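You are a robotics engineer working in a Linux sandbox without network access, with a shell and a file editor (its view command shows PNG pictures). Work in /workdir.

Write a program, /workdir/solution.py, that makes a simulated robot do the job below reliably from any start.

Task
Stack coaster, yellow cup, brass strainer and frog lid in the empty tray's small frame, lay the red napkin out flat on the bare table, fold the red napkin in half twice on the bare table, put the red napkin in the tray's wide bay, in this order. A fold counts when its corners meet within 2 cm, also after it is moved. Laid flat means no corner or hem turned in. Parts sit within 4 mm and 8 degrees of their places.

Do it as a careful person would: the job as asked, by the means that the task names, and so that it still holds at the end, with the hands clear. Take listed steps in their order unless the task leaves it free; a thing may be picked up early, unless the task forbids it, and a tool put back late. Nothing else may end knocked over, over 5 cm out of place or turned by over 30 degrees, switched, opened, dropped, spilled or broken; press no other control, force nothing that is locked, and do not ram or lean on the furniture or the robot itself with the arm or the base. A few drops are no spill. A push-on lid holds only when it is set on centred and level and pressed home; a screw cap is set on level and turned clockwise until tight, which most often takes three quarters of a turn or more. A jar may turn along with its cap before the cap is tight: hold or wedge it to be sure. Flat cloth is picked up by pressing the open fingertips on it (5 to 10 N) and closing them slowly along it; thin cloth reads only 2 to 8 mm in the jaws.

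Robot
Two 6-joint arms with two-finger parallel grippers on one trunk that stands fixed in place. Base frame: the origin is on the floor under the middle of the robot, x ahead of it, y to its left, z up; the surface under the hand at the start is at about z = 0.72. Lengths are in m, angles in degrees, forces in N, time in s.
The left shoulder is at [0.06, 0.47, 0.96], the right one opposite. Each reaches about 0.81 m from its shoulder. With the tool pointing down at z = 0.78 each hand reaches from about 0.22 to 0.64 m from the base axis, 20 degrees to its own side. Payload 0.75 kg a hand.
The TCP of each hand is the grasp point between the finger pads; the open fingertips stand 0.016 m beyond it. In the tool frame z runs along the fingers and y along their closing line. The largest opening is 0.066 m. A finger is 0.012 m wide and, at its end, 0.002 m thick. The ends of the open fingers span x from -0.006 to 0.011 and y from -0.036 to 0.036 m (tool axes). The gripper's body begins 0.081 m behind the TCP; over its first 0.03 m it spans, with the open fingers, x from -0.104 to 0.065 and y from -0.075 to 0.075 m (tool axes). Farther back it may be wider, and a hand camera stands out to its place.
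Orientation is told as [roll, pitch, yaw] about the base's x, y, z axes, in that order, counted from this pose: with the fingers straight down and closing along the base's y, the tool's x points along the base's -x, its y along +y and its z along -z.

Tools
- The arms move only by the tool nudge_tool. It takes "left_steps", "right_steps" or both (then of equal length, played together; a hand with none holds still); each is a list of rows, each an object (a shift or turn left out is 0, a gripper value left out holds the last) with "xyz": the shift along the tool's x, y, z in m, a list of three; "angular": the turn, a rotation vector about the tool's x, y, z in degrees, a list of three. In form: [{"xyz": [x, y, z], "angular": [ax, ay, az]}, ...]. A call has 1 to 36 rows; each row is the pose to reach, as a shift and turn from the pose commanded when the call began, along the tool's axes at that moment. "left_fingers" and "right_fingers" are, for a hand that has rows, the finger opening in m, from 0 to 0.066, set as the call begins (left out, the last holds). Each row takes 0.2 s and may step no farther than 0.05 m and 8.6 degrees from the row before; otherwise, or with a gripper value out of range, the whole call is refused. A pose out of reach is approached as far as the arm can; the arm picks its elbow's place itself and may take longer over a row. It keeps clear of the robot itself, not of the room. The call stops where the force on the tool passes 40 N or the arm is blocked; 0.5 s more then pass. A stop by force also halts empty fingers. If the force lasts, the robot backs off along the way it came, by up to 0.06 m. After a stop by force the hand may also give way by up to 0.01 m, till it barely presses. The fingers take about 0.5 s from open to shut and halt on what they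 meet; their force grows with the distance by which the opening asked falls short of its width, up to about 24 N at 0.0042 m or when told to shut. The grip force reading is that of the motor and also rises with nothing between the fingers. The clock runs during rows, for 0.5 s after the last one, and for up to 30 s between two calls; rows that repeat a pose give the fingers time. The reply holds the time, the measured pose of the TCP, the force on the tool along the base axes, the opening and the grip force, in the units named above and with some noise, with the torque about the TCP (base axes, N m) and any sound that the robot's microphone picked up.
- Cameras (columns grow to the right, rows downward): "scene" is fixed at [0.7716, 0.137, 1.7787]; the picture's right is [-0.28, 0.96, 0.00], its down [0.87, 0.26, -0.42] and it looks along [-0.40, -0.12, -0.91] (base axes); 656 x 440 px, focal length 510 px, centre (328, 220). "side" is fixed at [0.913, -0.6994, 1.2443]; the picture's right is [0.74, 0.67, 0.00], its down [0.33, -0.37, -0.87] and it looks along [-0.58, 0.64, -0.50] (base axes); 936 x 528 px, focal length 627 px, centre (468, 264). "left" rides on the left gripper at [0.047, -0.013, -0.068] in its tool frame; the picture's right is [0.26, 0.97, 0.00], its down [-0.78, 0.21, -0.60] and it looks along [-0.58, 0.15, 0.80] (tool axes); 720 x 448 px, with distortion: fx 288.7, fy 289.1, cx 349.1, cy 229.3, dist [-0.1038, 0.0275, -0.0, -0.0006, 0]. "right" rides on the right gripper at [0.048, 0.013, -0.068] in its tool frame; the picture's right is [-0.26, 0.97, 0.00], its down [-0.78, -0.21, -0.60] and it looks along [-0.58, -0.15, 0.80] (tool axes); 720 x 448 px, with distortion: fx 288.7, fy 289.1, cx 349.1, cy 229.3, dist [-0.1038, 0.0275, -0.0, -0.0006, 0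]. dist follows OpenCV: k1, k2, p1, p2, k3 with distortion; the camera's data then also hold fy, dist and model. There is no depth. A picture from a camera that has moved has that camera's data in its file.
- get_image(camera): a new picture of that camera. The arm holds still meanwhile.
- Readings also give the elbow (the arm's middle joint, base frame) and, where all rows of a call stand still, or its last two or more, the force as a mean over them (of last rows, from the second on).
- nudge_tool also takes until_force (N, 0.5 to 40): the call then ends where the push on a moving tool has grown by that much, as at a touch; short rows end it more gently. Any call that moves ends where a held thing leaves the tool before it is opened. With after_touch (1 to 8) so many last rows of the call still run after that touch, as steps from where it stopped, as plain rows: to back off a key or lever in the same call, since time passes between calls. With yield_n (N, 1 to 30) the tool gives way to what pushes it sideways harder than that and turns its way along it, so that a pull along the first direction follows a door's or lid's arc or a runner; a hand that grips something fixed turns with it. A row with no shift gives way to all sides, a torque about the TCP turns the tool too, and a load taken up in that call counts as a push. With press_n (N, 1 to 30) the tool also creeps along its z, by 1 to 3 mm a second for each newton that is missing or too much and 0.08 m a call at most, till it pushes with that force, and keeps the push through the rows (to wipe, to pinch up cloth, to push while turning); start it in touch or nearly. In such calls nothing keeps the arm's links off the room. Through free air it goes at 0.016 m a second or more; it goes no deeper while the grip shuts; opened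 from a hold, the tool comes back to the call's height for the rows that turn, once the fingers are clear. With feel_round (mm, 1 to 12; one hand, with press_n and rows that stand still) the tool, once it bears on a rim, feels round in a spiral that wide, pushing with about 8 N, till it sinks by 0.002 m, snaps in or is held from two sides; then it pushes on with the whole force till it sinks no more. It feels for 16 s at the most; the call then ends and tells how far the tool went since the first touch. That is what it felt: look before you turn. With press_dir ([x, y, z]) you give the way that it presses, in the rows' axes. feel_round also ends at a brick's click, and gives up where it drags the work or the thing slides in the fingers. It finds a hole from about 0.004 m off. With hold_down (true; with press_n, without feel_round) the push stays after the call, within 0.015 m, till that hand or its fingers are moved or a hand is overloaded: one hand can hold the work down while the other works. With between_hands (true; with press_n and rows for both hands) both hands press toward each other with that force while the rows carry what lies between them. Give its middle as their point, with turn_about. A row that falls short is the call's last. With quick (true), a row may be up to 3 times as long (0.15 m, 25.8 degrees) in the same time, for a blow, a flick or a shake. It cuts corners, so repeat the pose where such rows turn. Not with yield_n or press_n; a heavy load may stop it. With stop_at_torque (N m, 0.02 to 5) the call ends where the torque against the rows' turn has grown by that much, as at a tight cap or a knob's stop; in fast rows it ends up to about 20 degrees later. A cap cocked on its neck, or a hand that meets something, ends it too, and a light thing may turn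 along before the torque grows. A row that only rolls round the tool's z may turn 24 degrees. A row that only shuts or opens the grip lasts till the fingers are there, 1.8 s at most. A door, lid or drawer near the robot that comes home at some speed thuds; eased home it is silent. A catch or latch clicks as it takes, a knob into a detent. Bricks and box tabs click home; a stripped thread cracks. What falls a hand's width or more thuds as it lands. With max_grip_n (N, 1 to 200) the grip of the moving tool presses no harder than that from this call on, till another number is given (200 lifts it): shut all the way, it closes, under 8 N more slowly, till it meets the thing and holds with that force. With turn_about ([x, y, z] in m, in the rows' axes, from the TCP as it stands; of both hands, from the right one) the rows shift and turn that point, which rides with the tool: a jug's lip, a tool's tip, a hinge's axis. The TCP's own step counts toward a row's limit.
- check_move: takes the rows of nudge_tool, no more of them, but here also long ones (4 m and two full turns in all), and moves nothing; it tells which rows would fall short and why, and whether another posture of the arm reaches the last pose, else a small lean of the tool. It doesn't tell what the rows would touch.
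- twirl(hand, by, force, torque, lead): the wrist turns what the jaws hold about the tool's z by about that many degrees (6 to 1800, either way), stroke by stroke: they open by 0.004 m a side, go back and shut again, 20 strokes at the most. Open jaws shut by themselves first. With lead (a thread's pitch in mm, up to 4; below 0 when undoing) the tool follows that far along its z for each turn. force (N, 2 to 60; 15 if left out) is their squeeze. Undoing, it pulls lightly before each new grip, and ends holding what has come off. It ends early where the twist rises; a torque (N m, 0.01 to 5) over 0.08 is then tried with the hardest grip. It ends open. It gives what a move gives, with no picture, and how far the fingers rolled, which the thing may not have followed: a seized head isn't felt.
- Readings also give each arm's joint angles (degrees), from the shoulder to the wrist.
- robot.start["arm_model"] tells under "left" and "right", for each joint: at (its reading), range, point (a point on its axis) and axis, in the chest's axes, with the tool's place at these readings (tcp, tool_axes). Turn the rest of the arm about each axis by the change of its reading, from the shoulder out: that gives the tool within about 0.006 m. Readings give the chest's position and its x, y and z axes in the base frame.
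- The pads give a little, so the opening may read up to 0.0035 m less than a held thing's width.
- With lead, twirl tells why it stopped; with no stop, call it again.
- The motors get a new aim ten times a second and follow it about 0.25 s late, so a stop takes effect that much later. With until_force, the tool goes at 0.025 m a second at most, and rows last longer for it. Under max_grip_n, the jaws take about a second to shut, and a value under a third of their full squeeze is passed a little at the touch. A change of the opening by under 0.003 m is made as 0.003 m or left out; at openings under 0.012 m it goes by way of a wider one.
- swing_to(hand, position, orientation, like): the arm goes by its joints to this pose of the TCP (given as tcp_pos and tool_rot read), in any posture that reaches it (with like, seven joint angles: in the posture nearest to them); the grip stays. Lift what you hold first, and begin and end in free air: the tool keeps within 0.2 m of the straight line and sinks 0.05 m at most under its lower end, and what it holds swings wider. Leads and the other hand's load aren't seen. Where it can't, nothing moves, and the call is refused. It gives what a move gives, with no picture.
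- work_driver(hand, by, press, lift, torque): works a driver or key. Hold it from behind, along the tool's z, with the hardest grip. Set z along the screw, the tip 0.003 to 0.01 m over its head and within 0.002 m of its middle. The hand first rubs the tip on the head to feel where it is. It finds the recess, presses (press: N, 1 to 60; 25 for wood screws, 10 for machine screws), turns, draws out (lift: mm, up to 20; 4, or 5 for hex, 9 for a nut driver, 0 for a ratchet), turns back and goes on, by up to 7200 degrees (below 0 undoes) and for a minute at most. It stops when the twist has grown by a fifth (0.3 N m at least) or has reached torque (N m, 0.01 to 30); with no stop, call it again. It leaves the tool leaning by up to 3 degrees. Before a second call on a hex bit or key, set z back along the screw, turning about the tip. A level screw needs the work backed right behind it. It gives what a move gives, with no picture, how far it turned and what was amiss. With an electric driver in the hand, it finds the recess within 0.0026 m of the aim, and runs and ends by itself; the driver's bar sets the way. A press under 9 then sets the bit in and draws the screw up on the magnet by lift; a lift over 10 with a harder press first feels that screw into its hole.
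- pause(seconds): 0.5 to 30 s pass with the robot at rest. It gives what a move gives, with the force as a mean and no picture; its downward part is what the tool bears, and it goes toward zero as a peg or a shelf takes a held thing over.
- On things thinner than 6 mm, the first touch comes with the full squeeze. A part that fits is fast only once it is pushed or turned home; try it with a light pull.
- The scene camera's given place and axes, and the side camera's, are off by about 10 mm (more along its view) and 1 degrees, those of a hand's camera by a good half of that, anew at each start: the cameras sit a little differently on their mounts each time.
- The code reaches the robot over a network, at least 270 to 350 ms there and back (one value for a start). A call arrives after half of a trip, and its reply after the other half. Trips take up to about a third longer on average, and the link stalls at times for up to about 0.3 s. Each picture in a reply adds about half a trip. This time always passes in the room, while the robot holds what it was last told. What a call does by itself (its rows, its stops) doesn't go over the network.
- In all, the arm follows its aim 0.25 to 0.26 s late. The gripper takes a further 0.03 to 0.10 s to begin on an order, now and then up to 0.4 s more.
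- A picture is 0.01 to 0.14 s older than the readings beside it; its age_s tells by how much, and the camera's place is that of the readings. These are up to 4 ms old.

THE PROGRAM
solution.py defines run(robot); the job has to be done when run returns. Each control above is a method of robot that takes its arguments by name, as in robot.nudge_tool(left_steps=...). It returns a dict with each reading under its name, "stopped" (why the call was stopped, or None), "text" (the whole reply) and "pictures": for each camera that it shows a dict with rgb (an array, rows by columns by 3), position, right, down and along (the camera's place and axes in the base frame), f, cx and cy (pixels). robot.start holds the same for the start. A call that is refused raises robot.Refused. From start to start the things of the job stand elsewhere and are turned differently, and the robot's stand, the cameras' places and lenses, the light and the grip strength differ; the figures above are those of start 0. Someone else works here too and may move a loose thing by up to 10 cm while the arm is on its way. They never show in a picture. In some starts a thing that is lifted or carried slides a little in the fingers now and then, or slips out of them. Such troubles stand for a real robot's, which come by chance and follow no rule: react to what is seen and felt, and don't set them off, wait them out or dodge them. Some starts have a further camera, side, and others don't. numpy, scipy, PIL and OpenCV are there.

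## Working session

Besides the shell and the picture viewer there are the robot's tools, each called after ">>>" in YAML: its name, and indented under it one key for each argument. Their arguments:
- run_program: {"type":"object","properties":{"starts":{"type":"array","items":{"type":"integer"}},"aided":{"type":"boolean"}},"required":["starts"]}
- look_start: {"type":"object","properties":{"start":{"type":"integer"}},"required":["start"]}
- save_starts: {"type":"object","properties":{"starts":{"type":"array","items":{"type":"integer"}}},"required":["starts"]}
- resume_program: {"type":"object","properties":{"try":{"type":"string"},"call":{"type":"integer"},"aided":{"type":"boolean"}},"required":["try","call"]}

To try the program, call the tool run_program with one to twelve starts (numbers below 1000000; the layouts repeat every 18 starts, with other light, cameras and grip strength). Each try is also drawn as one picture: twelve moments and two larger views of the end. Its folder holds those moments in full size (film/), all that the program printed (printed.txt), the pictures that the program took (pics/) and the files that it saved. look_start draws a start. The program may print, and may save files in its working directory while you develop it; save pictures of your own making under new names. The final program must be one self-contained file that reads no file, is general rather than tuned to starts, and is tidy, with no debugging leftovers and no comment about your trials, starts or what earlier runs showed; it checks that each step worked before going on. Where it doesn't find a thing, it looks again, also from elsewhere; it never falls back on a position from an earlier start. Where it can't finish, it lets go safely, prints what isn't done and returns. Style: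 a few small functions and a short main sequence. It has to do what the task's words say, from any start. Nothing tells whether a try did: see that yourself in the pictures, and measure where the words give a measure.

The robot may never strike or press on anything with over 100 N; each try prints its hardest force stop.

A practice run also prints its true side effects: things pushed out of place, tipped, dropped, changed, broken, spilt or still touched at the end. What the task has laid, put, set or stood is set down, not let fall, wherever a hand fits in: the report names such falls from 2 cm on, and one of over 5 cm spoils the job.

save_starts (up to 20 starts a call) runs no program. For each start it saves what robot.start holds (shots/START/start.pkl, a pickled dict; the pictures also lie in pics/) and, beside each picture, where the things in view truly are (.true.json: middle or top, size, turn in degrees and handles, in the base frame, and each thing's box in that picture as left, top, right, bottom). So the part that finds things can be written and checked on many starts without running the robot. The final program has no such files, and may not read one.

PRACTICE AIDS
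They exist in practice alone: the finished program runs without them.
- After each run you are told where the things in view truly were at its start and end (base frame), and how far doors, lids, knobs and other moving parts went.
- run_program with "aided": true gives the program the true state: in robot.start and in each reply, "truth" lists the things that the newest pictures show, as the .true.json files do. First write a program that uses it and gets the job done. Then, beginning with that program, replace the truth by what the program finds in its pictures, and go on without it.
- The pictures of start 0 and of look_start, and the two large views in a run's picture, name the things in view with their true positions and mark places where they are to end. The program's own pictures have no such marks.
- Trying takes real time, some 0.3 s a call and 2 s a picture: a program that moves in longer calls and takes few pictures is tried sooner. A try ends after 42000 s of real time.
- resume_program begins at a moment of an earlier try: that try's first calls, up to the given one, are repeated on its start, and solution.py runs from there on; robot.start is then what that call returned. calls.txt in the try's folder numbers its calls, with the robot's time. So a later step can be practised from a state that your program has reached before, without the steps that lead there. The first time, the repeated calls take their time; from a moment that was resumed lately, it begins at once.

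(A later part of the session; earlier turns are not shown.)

```bash
cd /workdir && cat src/c_vision.py src/d_survey.py
```

```text
# ---------------------------------------------------------------- pictures

class Stand:
    """The scene camera's mount: its shift and turn from the given place."""

    SPREAD = np.array([.015] * 3 + [.025] * 3)
    side = "scene"

    def __init__(self):
        self.error, self.wood = np.zeros(6), None


class View:
    """One picture, and the way between its pixels and the base frame."""

    def __init__(self, picture, mount, others=()):
        self.rgb, self.mount = np.asarray(picture["rgb"]), mount
        axes = np.array([picture["right"], picture["down"], picture["along"]]).T
        self.given = frame(Rotation.from_matrix(axes).as_matrix(), picture["position"])
        self.lens = np.array([[picture["f"], 0, picture["cx"]],
                              [0, picture.get("fy", picture["f"]), picture["cy"]], [0, 0, 1.0]])
        self.warp = np.array(picture.get("dist", np.zeros(5)), float)
        self.clear = np.ones(self.rgb.shape[:2], np.float32)
        if isinstance(mount, Arm):
            self.joints, self.width = mount.joints, mount.width
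            self.given = np.linalg.inv(mount.read) @ self.given
        self.known = None
        self.mask_arms(others)
        soft = cv2.GaussianBlur(self.rgb.astype(np.float32), (0, 0), 0.7)
        logs = np.log(soft + 8)
        self.warmth = (soft[..., 0] - soft[..., 2]) / (soft.sum(2) + 10)
        self.tints = np.dstack([logs[..., 0] - logs[..., 1], logs[..., 1] - logs[..., 2], np.log(soft.mean(2) + 8)])
        if mount.wood is None:
            tints, seen = self.from_above(grid([.36, -.4], [.7, .3], .005), wood=0)
            bright = tints[seen][tints[seen][:, 2] > np.percentile(tints[seen][:, 2], 40)]
            mount.wood = np.median(bright, 0)

    def poses(self):
        """The poses of the hand, if any, and of the camera, with the mount's errors as now known."""
        error = self.mount.error
        if self.known is None or (self.known[0] != error).any():
            hand = self.mount.true_pose(self.joints, error) if isinstance(self.mount, Arm) else np.eye(4)
            self.known = error.copy(), hand, hand @ nudged(self.given, error[-6:])
        return self.known[1:]

    hand = property(lambda self: self.poses()[0])
    pose = property(lambda self: self.poses()[1])

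    def shows(self, point, within=9.0):
        """Whether a point falls on the picture; for a hand's camera, also whether it is this near."""
        near = norm(point - self.pose[:3, 3]) < within or isinstance(self.mount, Stand)
        return near and bool(np.all(np.abs(self.project(point) / self.clear.shape[::-1] - 0.5) < 0.55))

    def mask_arms(self, others):
        """Marks the pixels that the camera's own fingers or the other arms may cover."""
        eye = self.pose[:3, 3]
        if isinstance(self.mount, Arm):
            for side in (-1, 1):
                outline = [(x, side * (self.width / 2 + y), -back) for back, x0, x1, y1 in FINGER
                           for x in (x0, x1) for y in (-.002, y1)]
                pixels = self.project(apply(self.hand, outline)).astype(np.int32)
                cv2.fillConvexPoly(self.clear, cv2.convexHull(pixels), 0)
        for arm in others:
            for ball, radius in zip(*arm.outline()):
                if (ball - eye) @ self.pose[:3, 2] > 0.5 * norm(ball - eye):
                    size = self.lens[0, 0] * (radius + 0.003) / ((ball - eye) @ self.pose[:3, 2])
                    cv2.circle(self.clear, self.project(ball).astype(int).tolist(), int(size), 0, -1)

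    def without(self, *things):
        """The same picture with these things masked."""
        view = copy.copy(self)
        view.clear = self.clear.copy()
        for thing in things:
            pixels = self.project(apply(thing.pose, thing.hull * [1.1, 1.1, 1])).astype(np.int32)
            cv2.fillConvexPoly(view.clear, cv2.convexHull(pixels), 0)
        return view

    def project(self, points):
        """Pixels of points; those far outside the field of view stay far outside."""
        seen = (np.asarray(points) - self.pose[:3, 3]) @ self.pose[:3, :3]
        depth = np.maximum(seen[..., 2], 1e-3)
        x, y = seen[..., 0] / depth, seen[..., 1] / depth
        k1, k2, p1, p2, k3 = self.warp
        r = np.minimum(x * x + y * y, 4)
        gain = 1 + r * (k1 + r * (k2 + r * k3))
        u = x * gain + 2 * p1 * x * y + p2 * (r + 2 * x * x)
        v = y * gain + 2 * p2 * x * y + p1 * (r + 2 * y * y)
        return np.stack([u, v], -1) * self.lens[[0, 1], [0, 1]] + self.lens[:2, 2]

    def rays(self, pixels):
        pixels = np.asarray(pixels, float).reshape(-1, 1, 2)
        flat = cv2.undistortPointsIter(pixels, self.lens, self.warp, None, None, (3, 30, 1e-9))[:, 0]
        return unit(np.c_[flat, np.ones(len(flat))] @ self.pose[:3, :3].T)

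    def ground(self, pixels, height=0.0):
        """Where the pixels' rays meet a level plane this high over the table."""
        rays, eye = self.rays(pixels), self.pose[:3, 3]
        return eye + rays * ((TABLE + height - eye[2]) / np.minimum(rays[:, 2], -1e-3))[:, None]

    def from_above(self, points, wood=None):
        """The tints at a grid of points, less those of the table's wood, and which points are in sight.

        Tints are the logs of red over green, of green over blue and of the brightness.
        """
        pixels = self.project(points)
        return sample(self.tints, pixels) - (self.mount.wood if wood is None else wood), sample(self.clear, pixels) > .99


# A finger's outline: distance from its tip, extent along the tool's x, thickness.
FINGER = ((-.002, -.008, .008, .004), (.02, -.011, .013, .014), (.045, -.018, .018, .03), (.07, -.024, .021, .035))


def sample(image, pixels):
    pixels = np.clip(pixels, -9, 9999).astype(np.float32)
    return cv2.remap(image, pixels[..., 0], pixels[..., 1], cv2.INTER_LINEAR)


def grid(low, high, cell, height=0.0):
    x, y = np.meshgrid(np.arange(low[0], high[0], cell), np.arange(low[1], high[1], cell), indexing="ij")
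    return np.dstack([x, y, np.full(x.shape, TABLE + height)])


def adjust(terms, unknowns, scale, rounds=3):
    """Robust least squares on the errors of the unknowns. A term is a function and what it depends on."""
    slots = [(holder, k) for holder in unknowns for k in np.flatnonzero(holder.SPREAD)]
    spread = np.array([holder.SPREAD[k] for holder, k in slots])
    for _ in range(rounds):
        normal, slope = np.eye(len(slots)), np.array([holder.error[k] for holder, k in slots]) / spread
        for misses, *holders in terms:
            base, columns = misses(), []
            used = [i for i, (holder, _) in enumerate(slots) if holder in holders]
            for i in used:
                holder, k = slots[i]
                holder.error[k] += 1e-3 * spread[i]
                columns.append((misses() - base) / 1e-3)
                holder.error[k] -= 1e-3 * spread[i]
            weighted = np.reshape(columns, (len(used), len(base))) / (scale ** 2 + base ** 2) / 4
            normal[np.ix_(used, used)] += weighted @ np.reshape(columns, weighted.shape).T
            slope[used] += weighted @ base
        for (holder, k), step in zip(slots, np.linalg.solve(normal, slope) * spread):
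            holder.error[k] -= step


# ---------------------------------------------------------------- things of known shape

class Thing:
    """A thing of the job: its outline, its colour and where it is thought to be."""

    # How freely a fit may shift and turn it.
    LYING = np.array([.03, .03, 0, 0, 0, .2])
    LOOSE = np.array([.004, .004, .004, .06, .06, .03])

    def __init__(self, name, rings, colour, height, contrast=lambda warmth, *tints: warmth):
        """rings: half length, half width, corner radius and height of its sections, in mm.

        colour tells how like it the tints are at that height; contrast falls across its outline.
        """
        self.name, self.colour, self.height, self.contrast = name, colour, height, contrast
        self.half = np.max(rings, 0)[:2] / 1000
        self.corner = max(rings)[2] / 1000
        self.round = self.corner >= self.half.max()
        angles = np.radians(np.concatenate([np.linspace(0, 90, 9) + 90 * k for k in range(4)]))
        signs = np.repeat([[1, 1], [-1, 1], [-1, -1], [1, -1]], 9, 0)
        self.hull = np.vstack([np.c_[signs * [a - r, b - r] + r * np.c_[np.cos(angles), np.sin(angles)], [z] * 36]
                               for a, b, r, z in rings]) / 1000
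        self.put(np.eye(4))

    def put(self, pose, spread=LYING):
        self.seat, self.error = pose, np.zeros(6)
        self.SPREAD = spread * [1, 1, 1, 1, 1, not self.round]

    @property
    def pose(self):
        return nudged(self.seat, self.error)

    @property
    def place(self):
        return self.pose[:3, 3]

    @property
    def yaw(self):
        return heading(self.pose[:3, 0])

    def spot(self, view, low, high, cell=0.003, yaw=None):
        """The best match of its colour and outline in an area: the pose and a score up to 1."""
        rim = self.half.max() * 1.5
        points = grid(np.array(low[:2]) - rim, np.array(high[:2]) + rim, cell, self.height)
        tints, seen = view.from_above(points)
        likeness = np.clip(self.colour(*np.moveaxis(tints, -1, 0)), 0, 1).astype(np.float32) * seen
        reach = np.arange(-int(rim / cell), int(rim / cell) + 1) * cell
        offsets, edge = np.dstack(np.meshgrid(reach, reach, indexing="ij")), len(reach) // 2
        best = (None, -1)
        turns = np.arange(-45, 45 if self.half[0] == self.half[1] else 135, 6) if yaw is None else [yaw - 5, yaw, yaw + 5]
        for yaw in [0] if self.round else turns:
            beyond = np.abs(offsets @ level([0, 0, 0], yaw)[:2, :2]) - self.half + self.corner
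            out = norm(np.maximum(beyond, 0)) - self.corner
            inner, outer = (out <= 0).astype(np.float32), ((out > .004) & (out < .013)).astype(np.float32)
            inside, around, shown = (cv2.filter2D(image, -1, part / part.sum())[edge:-edge, edge:-edge] for image, part
                                     in ((likeness, inner), (likeness, outer), (seen.astype(np.float32), outer)))
            score = inside - around - (1 - shown) / 2
            at = np.unravel_index(score.argmax(), score.shape)
            if score[at] > best[1]:
                best = level(at_height(points[edge:, edge:][at], 0), yaw), score[at]
        return best

    def edges(self, view, reach):
        """A term that tells how far its outline lies from the edges seen within reach pixels, and their share."""
        away = apply(self.pose, self.hull) - view.pose[:3, 3]
        corners = self.hull[cv2.convexHull((away[:, :2] / -away[:, 2:] * 1000).astype(np.float32), returnPoints=False)[:, 0]]
        sides = np.roll(corners, -1, 0) - corners
        run = np.r_[0, np.cumsum(norm(sides))]
        marks = np.linspace(0, run[-1], 48 if self.half.max() < .05 else 120, endpoint=False)
        index = np.searchsorted(run, marks, "right") - 1
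        points = corners[index] + unit(sides[index]) * (marks - run[index])[:, None]
        pixels = view.project(apply(self.pose, points))
        outward = unit(view.project(apply(self.pose, points + unit(sides[index]) * 1e-4)) - pixels) @ [[0, 1], [-1, 0]]
        steps = np.arange(-reach, reach + 0.1, 0.5)
        lines = pixels[:, None] + outward[:, None] * steps[:, None]
        image = self.contrast(sample(view.warmth, lines), *np.moveaxis(sample(view.tints, lines) - view.mount.wood, -1, 0))
        fall = -ndimage.gaussian_filter1d(image, 2, order=1) * (sample(view.clear, lines) > .99)
        peak = np.argmax(fall * np.exp(-0.5 * (steps / reach) ** 2), 1).clip(1, len(steps) - 2)
        before, top, after = (fall[np.arange(len(peak)), peak + k] for k in (-1, 0, 1))
        offset = steps[peak] + 0.25 * np.clip((before - after) / np.minimum(before - 2 * top + after, -1e-9), -1, 1)
        shown = sample(view.clear, lines[:, ::max(1, len(steps) // 2)]).min(1) > .99
        good = shown & (top > 0.004)
        points, outward, found = points[good], outward[good], (pixels + outward * offset[:, None])[good]
        share = np.sum(good & (np.abs(offset) < 1.5)) / max(shown.sum(), 0.4 * len(good))
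        return (lambda: dot(view.project(apply(self.pose, points)) - found, outward), view.mount, self), share

    def fit(self, views, reaches=(16, 10, 6, 4, 3)):
        """Moves it onto its edges in the pictures. Tells the share of its visible outline that matches."""
        for reach in reaches:
            adjust([self.edges(view, reach)[0] for view in views], [self], max(reach / 5, 0.6), rounds=2)
        return np.mean([self.edges(view, 4)[1] for view in views])


def turned(*profile):
    """The sections of a round thing from its radii and heights."""
    return [(radius, radius, radius, height) for radius, height in profile]


def band(value, low, high, soft):
    return np.minimum(value - low, high - value) / soft + 0.5


def near_frog(red, yellow):
    return ndimage.maximum_filter(ndimage.uniform_filter(1.0 * ((red < -.17) & (yellow > .3)), 3), 13)


TRAY = Thing("tray", [(95, 140, 8.5, 5), (95, 140, 8.5, 14), (92.6, 137.6, 8.5, 0)],
             lambda red, yellow, light: np.minimum(band(red, .09, .45, .08), band(yellow, .08, .6, .08)), .012)
DISH = Thing("dish", [(86, 86, 21, 19), (75, 75, 21, 0)],
             lambda red, yellow, light: np.maximum(red / .5, band(yellow, .12, .6, .1)), .02)
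COASTER = Thing("coaster", [(40 - inset, 27 - inset, 2.6 - inset, z) for inset, z in
                            ((2.5, 0), (.7, .7), (0, 2.5), (0, 11.5), (.7, 13.3), (2.5, 14))] + turned((24, 17)),
                lambda red, yellow, light: np.minimum(-light / .5, band(red - yellow, .06, .35, .08)), .01,
                lambda warmth, red, yellow, light: (red - yellow) / 2 - light / 40)
CUP = Thing("cup", turned((26.2, 50), (27.6, 48), (27.3, 20), (25.5, 14), (20, 4)),
            lambda red, yellow, light: np.minimum((yellow - .4) / .3, 1 - near_frog(red, yellow)), .035)
STRAINER = Thing("strainer", turned((26.2, 31.5), (26.2, 24), (19, 0)),
                 lambda red, yellow, light: np.min([(yellow + light.clip(0)) / .25, (.75 - yellow) / .15,
                                                    1 - near_frog(red, yellow)], 0), .025,
                 lambda warmth, red, yellow, light: warmth + .3 * light.clip(0))
BORE = Thing("strainer's bore", turned((19.6, 32)), None, .032, lambda warmth, red, yellow, light: -light / 3)
LID = Thing("lid", turned((26.4, 9.6), (26.4, 6)),
            lambda red, yellow, light: np.minimum(yellow / .4, near_frog(red, yellow)), .01)
PARTS = (COASTER, CUP, STRAINER, LID)
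THINGS = (TRAY, DISH, *PARTS)


# ---------------------------------------------------------------- the survey

def park(rig, arms=None):
    """Takes the hands up and out of the scene camera's way."""
    goals = {arm: hand_pose([.16, .22 * side, .97], -70 * side) for arm, side in zip(rig.arms, (1, -1))
             if arm in (arms or rig.arms) and norm(arm.tip - [.16, .22 * side, .97]) > 0.03}
    if goals:
        rig.travel(goals, grip=OPEN)


def find_crate(view):
    """The corner of the tall yellow crate that is nearest to the work, or None."""
    red, yellow, light = np.moveaxis(view.tints - view.mount.wood, -1, 0)
    labels, _ = ndimage.label(ndimage.binary_opening((yellow - 1.5 * red + light.clip(0) / 2 > .4) & (view.clear > 0)))
    sizes = np.bincount(labels[labels > 0], minlength=1)
    if sizes.max() < 1200:
        return None
    pixels = np.argwhere(labels == sizes.argmax())[:, ::-1]
    rim, foot = (np.percentile(view.ground(pixels, height), 0.2, axis=0) for height in (0.31, 0))
    return np.maximum(rim, foot - 0.012)


def find_edge(view):
    """How far ahead the table begins."""
    points = grid([TRAY.place[0] - .17, DISH.place[1] + .13], TRAY.place - [.085, .15, 0], .003)
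    tints = np.median(view.from_above(points)[0], 1) * [3, 3, 1]
    return points[1 + norm(tints[2:] - tints[:-2]).argmax(), 0, 0] + .005


def mark(room, *things):
    """Tells the room where these things stand."""
    for thing in things:
        top = thing.hull[:, 2].max() + (0.025 if thing is LID else 0.002)
        room.put(thing.name, thing.place + UP * top / 2, [*thing.half, top / 2], thing.yaw)


def furnish(room, view, margin):
    """Tells the room where the table's edge, the tray, the dish and the crate are."""
    room.edge = find_edge(view)
    mark(room, TRAY, DISH)
    corner = find_crate(view)
    if corner is not None:
        room.put("crate", at_height(corner + 0.2, 0.155), np.array([.2, .2, .155]) + margin)


def find_parts(view, parts, low, high):
    """Puts each part where it matches best and no other has been found. Returns those found."""
    view, found = copy.copy(view), []
    view.clear = view.clear.copy()
    for part in parts:
        pose, score = part.spot(view, low, high)
        if score > 0.55:
            part.put(pose)
            found.append(part)
            cv2.fillConvexPoly(view.clear, cv2.convexHull(view.project(apply(pose, part.hull)).astype(np.int32)), 0)
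    return found


def first_look(rig):
    """Finds all things roughly in the scene picture."""
    for attempt in range(3):
        view = rig.look()
        missing = []
        for thing, low, high in ((TRAY, [.2, 0], [.65, .6]), (DISH, [.2, -.6], [.75, 0])):
            pose, score = thing.spot(view, low, high, cell=0.004)
            thing.put(pose)
            missing += [thing] * bool(score < 0.45)
        found = find_parts(view, PARTS, [TRAY.place[0] - .14, DISH.place[1] + .13], TRAY.place + [.35, .02, 0])
        missing += [part for part in PARTS if part not in found]
        if not missing:
            return view
    raise Trouble("cannot find the " + ", ".join(thing.name for thing in missing))


def tour(rig):
    """Pictures of the things from both hands, in many postures."""
    near = sorted((part.place for part in PARTS), key=lambda place: norm(place - rig.right.shoulder))
    tray, dish, middle = TRAY.place, DISH.place, (near[0] + near[1]) / 2
    stops = [((tray, 0, 0, .24), (near[0], 30, 35, .2)),
             ((tray, 35, 0, .15), (middle, 70, 40, .14)),
             ((tray - [0, .06, 0], -20, 15, .1), (near[0], 120, 20, .12)),
             ((tray, -70, -10, .17), (dish, 90, 15, .15)),
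             ((near[2], -30, 35, .16), (dish, 0, 0, .2)),
             ((middle, -100, 30, .13), (dish, -45, 15, .11)),
             ((near[0], -30, 15, .11), (dish, 20, -20, .13))]
    views = []
    for stop in stops:
        rig.travel({arm: aimed(*aim) for arm, aim in zip(rig.arms, stop)}, over=0.09)
        views += [rig.look(arm) for arm in rig.arms]
    return views


def fingertips(arm, views):
    """A term that ties a hand's camera to its open fingertips, which are dark in all its pictures."""
    view = views[0]
    light = np.sort([view.rgb.max(2) for view in views], 0)[-2]
    dark = np.argwhere(ndimage.binary_opening(light < 0.6 * np.exp(arm.wood[2]), np.ones((2, 2))))[:, ::-1]
    tips = np.array([[.006, side * (view.width / 2 + .0005), 0] for side in (-1, 1)])

    def pixels(points):
        return view.project(apply(view.hand, points))

    near = [dark[norm(dark - pixel) < 60] for pixel in pixels(tips)]
    if not all(map(len, near)):
        raise Trouble(f"cannot see the {arm.side} fingertips")
    found = [part[np.argmax(part @ way)] for part, way in zip(near, pixels(tips * [1, .97, 1] + UP * .002) - pixels(tips))]
    return lambda: np.repeat(pixels(tips) - found, 25), arm


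def sighting(thing, view):
    """A term that ties a thing to where its colour shows in a picture, or None."""
    if not view.shows(thing.place, 0.55):
        return None
    pose, score = thing.spot(view, thing.place - .06, thing.place + .06, cell=0.004, yaw=thing.yaw)
    pixel = view.project(pose[:3, 3] + UP * thing.height)
    return (lambda: view.project(thing.place + UP * thing.height) - pixel, view.mount, thing) if score > 0.6 else None


def calibrate(rig, views):
    """Finds the errors of the arms and the cameras, together with the places of the things."""
    unknowns = [*rig.arms, rig.stand, *THINGS]
    tips = [fingertips(arm, [view for view in views if view.mount is arm]) for arm in rig.arms]
    adjust(tips, unknowns, 5)
    sightings = [term for view in views for thing in THINGS if (term := sighting(thing, view))]
    for scale in (12, 5, 2, 2):
        adjust(tips + sightings, unknowns, scale)
    for reach in (16, 16, 12, 12, 10, 8, 8, 6, 6, 5, 4, 4, 3, 3):
        edges = [thing.edges(view, reach) for view in views for thing in THINGS if view.shows(thing.place, 0.55)]
        adjust(tips + [term for term, _ in edges], unknowns, max(reach / 4, 0.6), rounds=2)
    return np.mean([share for _, share in edges])


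def survey(rig):
    """Finds all things and calibrates the arms and the cameras on them."""
    for attempt in range(2):
        park(rig)
        scene = first_look(rig)
        furnish(rig.room, scene, 0.035)
        if calibrate(rig, [scene, *tour(rig)]) > 0.45:
            return furnish(rig.room, scene, 0.003)
    raise Trouble("the cameras do not agree on where the things are")


def look_over(rig):
    """A scene picture with the hands out of the way. Finds the tray and the dish again if they have moved."""
    park(rig)
    view = rig.look()
    for thing in (TRAY, DISH):
        pose, score = thing.spot(view, thing.place - .12, thing.place + .12, cell=0.004)
        if score > 0.45 and norm(pose[:3, 3] - thing.place) > .015:
            thing.put(pose)
            thing.fit([view])
            mark(rig.room, thing)
    return view
```

```bash
cd /workdir && cat src/e_stack.py dev/hooks.py v4.sh
```

```text
# ---------------------------------------------------------------- the stack

# Height of the fingertips over a part's foot when it is held, and of its foot over the table in the stack.
GRIP = {COASTER: .0038, CUP: .031, STRAINER: .0235, LID: .0035}
SEAT = {COASTER: .006, CUP: .020, STRAINER: .048, LID: .0735}
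# How much of a part's outline shows clearly when it sits in its place.
CLEARLY = {COASTER: .62, CUP: .65, STRAINER: .55, LID: .5}
NO_WAY = 1e4


def seat(part):
    """The part's pose in the stack."""
    return TRAY.pose @ frame(position=[0, -.094, SEAT[part]])


def grip_pose(part, place, yaw, lean):
    sine = np.sin(np.radians(lean))
    return hand_pose(place + UP * (GRIP[part] + .007 * abs(sine)) + toward(yaw) * .006 * sine, yaw, lean)


def easiest(rig, arm, part, pose, lean, slack):
    """The heading at which the arm grips a part in this pose most easily, and what that costs."""
    outward = heading(pose[:3, 3] - arm.shoulder)
    turns = np.arange(-90, 91, 10) if part.round else np.add.outer([0, 180], [-slack, 0, slack]).ravel()
    yaws = outward + wrap(turns + (0 if part.round else heading(pose[:3, 0]) - outward))
    poses = [shifted(grip_pose(part, pose[:3, 3], yaw, lean), UP * rise) for yaw in yaws for rise in (0, .05)]
    over = rig.room.arm_strain(arm, np.array(poses), OPEN)[1].reshape(len(yaws), -1).max(1)
    costs = 3000 * np.maximum(over + .012, 0) + np.abs(yaws - outward) / 10 + NO_WAY * (over > .003)
    costs += 0 if part.round else 2 * np.abs(wrap(turns, 180))
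    return costs.min(), yaws[costs.argmin()]


def plan_grip(rig, part, start, goal):
    """The cost, arm, lean and headings of the best grip to take a part up and set it down at the goal."""
    plans = []
    for arm in rig.arms:
        for lean in range(-40, 56 if part is CUP else 46, 5):
            (cost, take), (more, put) = easiest(rig, arm, part, start, lean, 9), easiest(rig, arm, part, goal, lean, 0)
            plans.append((cost + more + abs(lean - 5) + 20 * (arm is rig.right), arm, lean, take, put))
    return min(plans, key=lambda plan: plan[0])


def find_again(rig, part):
    """Looks for a part that is not where it was, first with the scene camera, then with the hands'."""
    for arm in (None, *rig.arms):
        if arm:
            rig.travel({arm: aimed(at_height(TRAY.place + [.12, -.2, 0], 0), heading(TRAY.place - arm.shoulder), 20, .25)})
        view = rig.look(arm) if arm else look_over(rig)
        if find_parts(view, [part], DISH.place - [.25, .1, 0], TRAY.place + [.38, .2, 0]):
            stacked = norm((part.place - seat(part)[:3, 3])[:2]) < .03
            part.put(shifted(part.pose, UP * (SEAT[part] if stacked else .007) * (rig.room.top_near(part.place, 0) > TABLE)))
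            if part.fit([view]) > 0.3:
                return
        park(rig)
    raise Trouble(f"cannot find the {part.name}")


def still_there(part, view):
    """Refines a part's place in a picture. False if it is not to be seen near where it was."""
    before = part.pose
    part.put(before, part.LYING / 6)
    return part.fit([view]) > 0.25 and norm(part.place - before[:3, 3]) < 0.012


def holds(arm):
    return 0.046 < arm.width < 0.059


def take(rig, arm, part, yaw, lean):
    """Looks at a part on the way down to it, grips and lifts it. False if it had moved or is not held."""
    for rise in (.1, .02 + part.height):
        pose = shifted(grip_pose(part, part.place, yaw, lean), UP * rise)
        rig.travel({arm: pose if rise < .1 else aimed(pose[:3, 3] - UP * rise, yaw, lean, rise)},
                   over=.13 * (rise == .1), grip=OPEN)
        if not still_there(part, rig.look(arm)):
            return False
    goal = {arm: grip_pose(part, part.place, yaw, lean)}
    if rig.move(lifted(goal, .025), speed=0.07) and rig.lower(goal, within=.002):
        rig.stay([arm], grip=0, max_grip_n=22)
    across = level([0, 0, 0], heading(arm.pose[:3, 1]) - 90)
    centred = part.place + across[:3, 1] * ((arm.tip - part.place) @ across[:3, 1])
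    part.in_hand = np.linalg.inv(arm.pose) @ shifted(across, centred)
    rig.move(lifted(now([arm]), .025), speed=0.06, grip=None if holds(arm) else OPEN)
    return holds(arm)


def in_hand(rig, arm, part):
    """Measures how the part sits in the fingers."""
    part.put(arm.pose @ part.in_hand, part.LOOSE * (1 if part.round else np.array([1, .3, 1, .2, 1, .3])))
    if part.fit([rig.look(arm)], (24, 16, 10, 6, 4, 3)) > 0.25:
        part.in_hand = np.linalg.inv(arm.pose) @ part.pose


def carry(rig, arm, part, end):
    """Takes the held part low over whatever is in its way, to just above the hand's end pose."""
    way = [now([arm]), *fill([now([arm]), {arm: arm.halfway(arm.pose, end)}, {arm: end}], 0.02, 12)]
    feet = [(station[arm] @ part.in_hand)[:3, 3] for station in way]
    tops = [min(rig.room.top_near(foot, part.half.max() + .035), TABLE + .085) for foot in feet]
    rig.steer(*[lifted(station, top + .018 - foot[2]) for station, foot, top in zip(way, feet, tops)],
              give=(0.003, 10, 10, 5), speed=0.12)


def set_down(rig, arm, part, goal, yaw):
    """Carries the held part to its goal and sets it down there. False if it is lost on the way."""
    def hand(rise):
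        spin = yaw + 90 - heading((goal @ np.linalg.inv(part.in_hand))[:3, 1])
        spin = spin if part.round else 180 * round(spin / 180)
        return {arm: shifted(goal @ level([0, 0, 0], spin) @ np.linalg.inv(part.in_hand), UP * rise)}

    carry(rig, arm, part, hand(0)[arm])
    clear = rig.room.top_near(goal[:3, 3], 0) - goal[2, 3]
    for rise in (.024, .012):
        if not holds(arm):
            return False
        rig.move(hand(clear + rise), speed=0.06)
        in_hand(rig, arm, part)
    for attempt in range(3):
        rig.lower(hand(.002 * (part is LID)), min(clear, .003) + .005, .0008, part.in_hand[:3, 3])
        if norm((arm.pose @ part.in_hand - goal)[:2, 3]) < .0014:
            break
    held = holds(arm)
    part.put(arm.pose @ part.in_hand)
    rig.stay([arm], grip=arm.width + .008)
    rig.move(lifted(now([arm]), .02), speed=0.04)
    rig.move(lifted(now([arm]), .03), grip=OPEN)
    return held


def drag(rig, part, goal):
    """Draws a flat part over the table with shut fingertips."""
    arm = rig.left
    touch = unit(at_height(arm.shoulder - part.place, -TABLE)) * .01 + UP * part.hull[:, 2].max()
    outward, places = heading(part.place - arm.shoulder), np.linspace(part.place, goal[:3, 3], 5)
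    way, strain = min((rig.ease([{arm: hand_pose(place + touch, outward + side, 30)} for place in places], HELD, 0)
                       for side in (0, 45, 90)), key=lambda way: max(way[1], .002))
    if strain > Room.MARGIN:
        raise Trouble(f"cannot reach the {part.name}")
    rig.travel({arm: way[0][arm] @ frame(position=[.01, 0, -.07])}, grip=OPEN)
    if still_there(part, rig.look(arm)):
        rig.move(lifted(way[0], .02), lifted(way[0], .003), grip=0, speed=0.04)
        rig.press(arm, 4, 4)
        rig.move(*[lifted(station, arm.tip[2] - way[0][arm][2, 3]) for station in way[1:]], speed=0.04, **arm.pressing(4))
        rig.steer(lifted(now([arm]), .04), speed=0.08)


def bring_nearer(rig, part):
    """Moves a part that no hand can take to the stack to a free spot from which one can."""
    options = []
    for way in range(90, 300, 30):
        for distance in np.arange(.025, .23, .025):
            goal = shifted(part.pose, toward(way) * distance)
            if max(rig.room.top_near(point, .012) for point in apply(goal, part.hull[4::9])) == TABLE:
                cost = plan_grip(rig, part, goal, seat(part))[0] + 200 * distance
                options.append((cost + (plan_grip(rig, part, part.pose, goal)[0] if part.round else 0), goal))
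            elif not part.round:
                break
    cost, goal = min(options, key=lambda option: option[0], default=(NO_WAY, None))
    if cost >= NO_WAY:
        raise Trouble(f"cannot reach the {part.name}")
    if part.round:
        shift(rig, part, goal, *plan_grip(rig, part, part.pose, goal)[1:])
    else:
        drag(rig, part, goal)


def shift(rig, part, goal, arm, lean, taken, put):
    park(rig, [other for other in rig.arms if other is not arm])
    return take(rig, arm, part, taken, lean) and set_down(rig, arm, part, goal, put)


def seated(rig, arm, part, within):
    """Measures a part on the stack from two sides, and tells whether it sits in its place."""
    goal, views = seat(part), []
    outward = heading(goal[:3, 3] - arm.shoulder)
    for side in (-45, 35):
        rig.travel({arm: aimed(goal[:3, 3] + UP * part.height, outward + side, 0, .085)}, over=0)
        views.append(rig.look(arm))
    TRAY.put(TRAY.pose, TRAY.LYING / 4)
    TRAY.fit([view.without(part) for view in views])
    shape, sway = BORE if part is STRAINER else part, .12 if part is CUP else .005
    shape.put(seat(part), np.array([.003, .003, .001, sway, sway, .03]))
    clear = shape.fit(views, (8, 5, 4, 3)) > CLEARLY[part]
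    good = clear and norm(shape.error[:2]) < within and norm(shape.error[3:5]) < .056 and abs(shape.error[5]) < .02
    guesses = [(2 * good, shape.pose)]
    for by in [] if good else [0 * UP] + [toward(way) * far for way in range(0, 360, 60) for far in (.007, .015)]:
        shape.put(shifted(seat(part), by), part.LOOSE * [1, 1, .3, 1, 1, 2])
        guesses.append((shape.fit(views), shape.pose))
    part.put(max(guesses, key=lambda guess: guess[0])[1])
    return good


def stack(rig, part):
    """Puts one part on the stack."""
    mark(rig.room, *PARTS)
    del rig.room.boxes[part.name]
    for attempt in range(8):
        cost, *plan = plan_grip(rig, part, part.pose, seat(part))
        if cost >= NO_WAY:
            bring_nearer(rig, part)
        if cost >= NO_WAY or not shift(rig, part, seat(part), *plan):
            find_again(rig, part)
        elif seated(rig, plan[0], part, .0028 + .0002 * attempt):
            return mark(rig.room, part)
    raise Trouble(f"the {part.name} does not sit in its place")
# ---- dev hooks
import sys, re, pickle, os, time, builtins, traceback
np.set_printoptions(precision=4,suppress=True,linewidth=200)
T0=time.time(); LOGF=open('dev.txt','w')
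def log(*a):
    print(*a,file=LOGF); LOGF.flush()
class Spy:
    def __init__(s,robot):
        s.r=robot; s.start=robot.start; s.Refused=robot.Refused; s.n=0; s.T={}; s.last=robot.start; s.see(robot.start); s.pics=[]
    def see(s,r):
        for t in r.get('truth',[]) or []: s.T[t['name']]=t
    def nudge_tool(s,**k):
        s.n+=1; r=s.r.nudge_tool(**k); s.see(r); s.last=r
        hs=[h for h in ('left','right') if h+'_steps' in k]
        log(f"#{s.n} t={r['t']} rt={time.time()-T0:.0f}",len(k[hs[0]+'_steps']),{a:b for a,b in k.items() if 'steps' not in a},*[f"{h[0]}:{r[h+'_tcp_pos']}{r[h+'_tool_rot']} F{r[h+'_force']} w{r[h+'_grip_width']}" for h in hs],r['stopped'] or '',[l for l in r['text'].split('\n') if not re.match(r't:|(left|right)_(tcp_pos|tool_rot|force|torque|grip_width|grip_force|joint angles|elbow):|chest |stops so|\w+ joints allow',l)] or '')
        return r
    def get_image(s,**k):
        s.n+=1; r=s.r.get_image(**k); s.see(r); log(f'#{s.n} pic',k)
        s.pics.append((s.n,k['camera'],{a:b for a,b in s.last.items() if a not in('pictures','arm_model')},{a:b for a,b in r['pictures'][k['camera']].items() if a!='rgb'},r.get('truth')))
        return r
    def __getattr__(s,a):
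        def f(**k):
            s.n+=1; r=getattr(s.r,a)(**k); log(f'#{s.n}',a,r['text'][:300] if a=='check_move' else ''); return r
        return f
def load_cal(rig,run):
    for arm in rig.arms:
        p=pickle.load(open(f'/workdir/{run}/p2_{arm.side}.pkl','rb'))[0]
        arm.error=np.r_[p[:6],p[18:21],p[6:12]]
        arm.error[4]+=p[16]*0.0
def nap(R,*cams):
    for c in cams or ['scene']: R.get_image(camera=c)
    t=R.T['red napkin']; log('NAP',t['own_corners'],t['lies_open'],t['top_z']); return np.array(t['own_corners'])
JL=[]
_move=Rig.move
def _spy_move(self,*st,**k):
    pre={a:(a.joints.copy(),a.play.copy()) for a in st[0]}; ok=_move(self,*st,**k)
    for a,g in st[-1].items():
        log('   miss',a.side[0],((a.tip-g[:3,3])*1000).round(1))
    return ok
Rig.move=_spy_move
def devrig(robot,run='runs/003_start0',start=0):
    R=Spy(robot)
    if 'arm_model' not in R.start:
        log('no arm model'); R.start=dict(R.start); R.start['arm_model']=pickle.load(open(f'/workdir/shots/{start}/start.pkl','rb'))['arm_model']
    rig=Rig(R)
    if run: load_cal(rig,run)
    import glob,json
    T={t['name']:t for f in glob.glob(f'/workdir/shots/{start}/pics/*.true.json') for t in json.load(open(f))['things']}
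    t=np.array(T['guest tray']['centre']); d=T['bamboo dish']; room=rig.room
    room.put('tray',t,[.095,.14,.008]); room.put('stack',[t[0],t[1]-.0915,.775],[.026,.026,.055])
    room.put('dish',d['centre'],[.086,.086,.011],d['yaw']); room.put('crate',[t[0]+.115+.2,t[1]+.04+.2,.875],[.2,.2,.155])
    return R,rig
def diag(c,i):
    d=unit(unit((c[i-1]-c[i])*[1,1,0])+unit((c[(i+1)%4]-c[i])*[1,1,0])); return d
def sides(c): return (norm((c-np.roll(c,-1,0))[:,:2])*1000).round(), (norm((c-np.roll(c,2,0))[:2,:2])*1000).round()
def hview(R,arm): return View(R.get_image(camera=arm.side)['pictures'][arm.side],arm)
def redpts(v,h=.002):
    t=v.tints-v.mount.wood; m=((t[...,0]-t[...,1]>.3)&(v.rgb[...,0]>50)&(t[...,1]<.05)).astype(np.uint8); m=cv2.morphologyEx(m,cv2.MORPH_OPEN,np.ones((3,3)))
    cs=cv2.findContours(m,cv2.RETR_EXTERNAL,cv2.CHAIN_APPROX_NONE)[0]
    return v.ground(max(cs,key=cv2.contourArea)[:,0],h)
def popq():
    L=open('/workdir/dev/q.txt').read().strip().split('\n'); open('/workdir/dev/q.txt','w').write('\n'.join(L[1:])+'\n'); log('RES Q',L[0]); return eval(L[0])
EDGE=.011; FLOOR={'left':.0005,'right':.005}
def cpose(p,yaw,lean):
    g=hand_pose(np.zeros(3),yaw,lean); return shifted(g,np.array(p)-apply(g,[EDGE,0,0]))
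def spose(a,corner,yaw,lean,bite,z=0):
    for le in np.arange(lean,61,2.):
        inn=min(.017,.003/np.tan(np.radians(max(le,1))))
        g=cpose(at_height(np.array([corner[0],corner[1],0])+toward(yaw)*(bite-inn),FLOOR[a.side]+z),yaw,le)
        if norm(apply(g,[0,0,-.216])-a.shoulder)<.572: return g
    log('RES FAR',a.side,corner,yaw,z); return g
def up(G,z): return {a:shifted(g,UP*z) for a,g in G.items()}
def dsweep(R,rig,G,w=.05,press=6,pic=False,**k):
    rig.move(up(G,.06),up(G,.02),grip=w); rig.move(up(G,-.001),speed=.05,free=False)
    for a,g in G.items():
        d0=(a.tip-g[:3,3])*1000
        rig.press(a,press,3); d1=(a.tip-g[:3,3])*1000
        if pic: R.get_image(camera=a.side)
        rig.press(a,press,2,0)
        log('RES sweep',a.side,d0.round(),d1.round(),((a.tip-g[:3,3])*1000).round(),'w',a.width)
        if pic: R.get_image(camera=a.side)
    return all(a.width>.0006 for a in G)
def pair(rig,mid,psi,half,z,lean,bite=.023,spread=45):
    """poses that put the held corners at mid +- half across heading psi"""
    mid=np.array([mid[0],mid[1],0]); le=lean if np.ndim(lean) else (lean,lean)
    return {a:spose(a,mid+s*half*toward(psi+90),psi-s*spread,l,bite,z) for a,s,l in zip(rig.arms,(1,-1),le)}
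def seecorner(R,a,guess,yaw,h=.004,r=.05):
    P=redpts(hview(R,a),h); P=P[norm((P-guess)[:,:2])<r]; p=P[np.argmin(P@toward(yaw))]; log('RES see',a.side,((p-guess)*1000).round()[:2]); return p
def scenepts(R):
    return redpts(View(R.get_image(camera='scene')['pictures']['scene'],Stand()))
def span(rig): return norm(rig.left.tip-rig.right.tip)
def rpose(a,p,yaw,lean):
    """nearest pose in reach"""
    best=None
    for dy in (0,10,-10,20,-20,30,-30,40,-40):
        for le in np.arange(lean,50,3.):
            g=hand_pose(p,yaw+dy,le)
            if norm(apply(g,[0,0,-.216])-a.shoulder)<.57:
                cost=abs(dy)+1.2*(le-lean)
                if best is None or cost<best[0]: best=(cost,g)
                break
    if best is None: log('RES FAR',a.side,p); return g
    return best[1]
def tips(rig,mid,psi,half,z,lean,spread=45):
    return {a:rpose(a,at_height(np.array([*mid[:2],0])+s*half*toward(psi+90),z+FLOOR[a.side]),psi-s*spread,lean) for a,s in zip(rig.arms,(1,-1))}
def spread4(c): return (max(norm(a-b) for a in c for b in c)*1000).round(), ((c-c.mean(0))*1000).round().tolist()
def tilted(tip,yaw,to,tilt):
    """heading yaw, fingers tilted toward heading `to`"""
    return frame(turn(-toward(to+90)*np.radians(tilt))@hand_pose(tip,yaw)[:3,:3],tip)
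def mm(v): return (np.asarray(v)*1000).round().astype(int).tolist()
def loc(v,psi): return mm(np.asarray(v)@level([0,0,0],psi)[:3,:3])
def show(P):
    z=P[:3,2]; return f"hd{heading(P[:3,1])-90:.0f} t{np.degrees(np.arccos(min(1,-z[2]))):.0f}>{heading(z):.0f}"
_ease=Rig.ease
def _spy_ease(self,st,*a,**k):
    e,w=_ease(self,st,*a,**k); log('RES  STRAIN' if w>.003 and sys._getframe(1).f_code.co_name=='steer' else '   ease',round(w*1000,1),[show(p) for p in e[-1].values()]); return e,w
Rig.ease=_spy_ease
def rolled(a,low,h,tilt,w,cam=1):
    """lower fingertip at low, pointing toward heading h"""
    v=toward(h)*np.cos(np.radians(tilt))+UP*np.sin(np.radians(tilt))
    return tilted(np.array(low)+v*(w/2+.002),h+90*cam,h,tilt)
NAMES={'guest tray':TRAY,'bamboo dish':DISH,'wooden coaster':COASTER,'yellow guest cup':CUP,'brass strainer':STRAINER,'frog lid':LID}

TN={v:k for k,v in NAMES.items()}; SPY=[]
def tfoot(th):
    t=SPY[0].T.get(TN[th]); return np.array([*t['centre'][:2],t['foot_top_z'][0]]) if t else np.full(3,np.nan)
def trel(th):
    """true foot relative to the true seat"""
    t=SPY[0].T.get(TN[th]); return mm(tfoot(th)-tfoot(TRAY)-[0,-.094,SEAT[th]]),t.get('tilt'),round(wrap(t['yaw']+90,180),1) if th is COASTER else ''
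def wrapfn(name,after):
    f=globals()[name]
    def g(*a,**k):
        try: r=f(*a,**k)
        except Trouble as e: log('RES',name,'Trouble',e); raise
        try: after(r,*a,**k)
        except Exception: log('RES hookerr',traceback.format_exc()[-300:])
        return r
    globals()[name]=g
def dump(R): pickle.dump(({k:v for k,v in R.start.items() if k!='pictures'},R.pics),open('log.pkl','wb'))
#!/bin/sh
# v4.sh NRUNS [grep pattern] [size]: RES lines; all top views of each run in one row
cd /workdir; date; R=$(ls runs | tail -$1); for r in $R; do echo $r; grep -E "^RES ${2:-[^ ]}" runs/$r/dev.txt | grep -v -E "RES (state|Q)" | cut -c5-220; done
python3 - ${3:-240} $R <<'P'
import sys,glob
from PIL import Image,ImageDraw
s=int(sys.argv[1]); R=sys.argv[2:]; T=[sorted(glob.glob(f'runs/{r}/top*.png'))[-4:] for r in R]; n=max(1,max(map(len,T))); per=2 if len(R)>4 else 1
W=Image.new('RGB',(s*n*per,s*((len(R)+per-1)//per)))
for i,(r,t) in enumerate(zip(R,T)):
    x,y=i%per*n*s,i//per*s
    for j,f in enumerate(t): W.paste(Image.open(f).resize((s,s)),(x+s*j,y))
    ImageDraw.Draw(W).text((x+3,y+3),r,fill=(0,255,255))
W.save('tmp/v.png')
P
```

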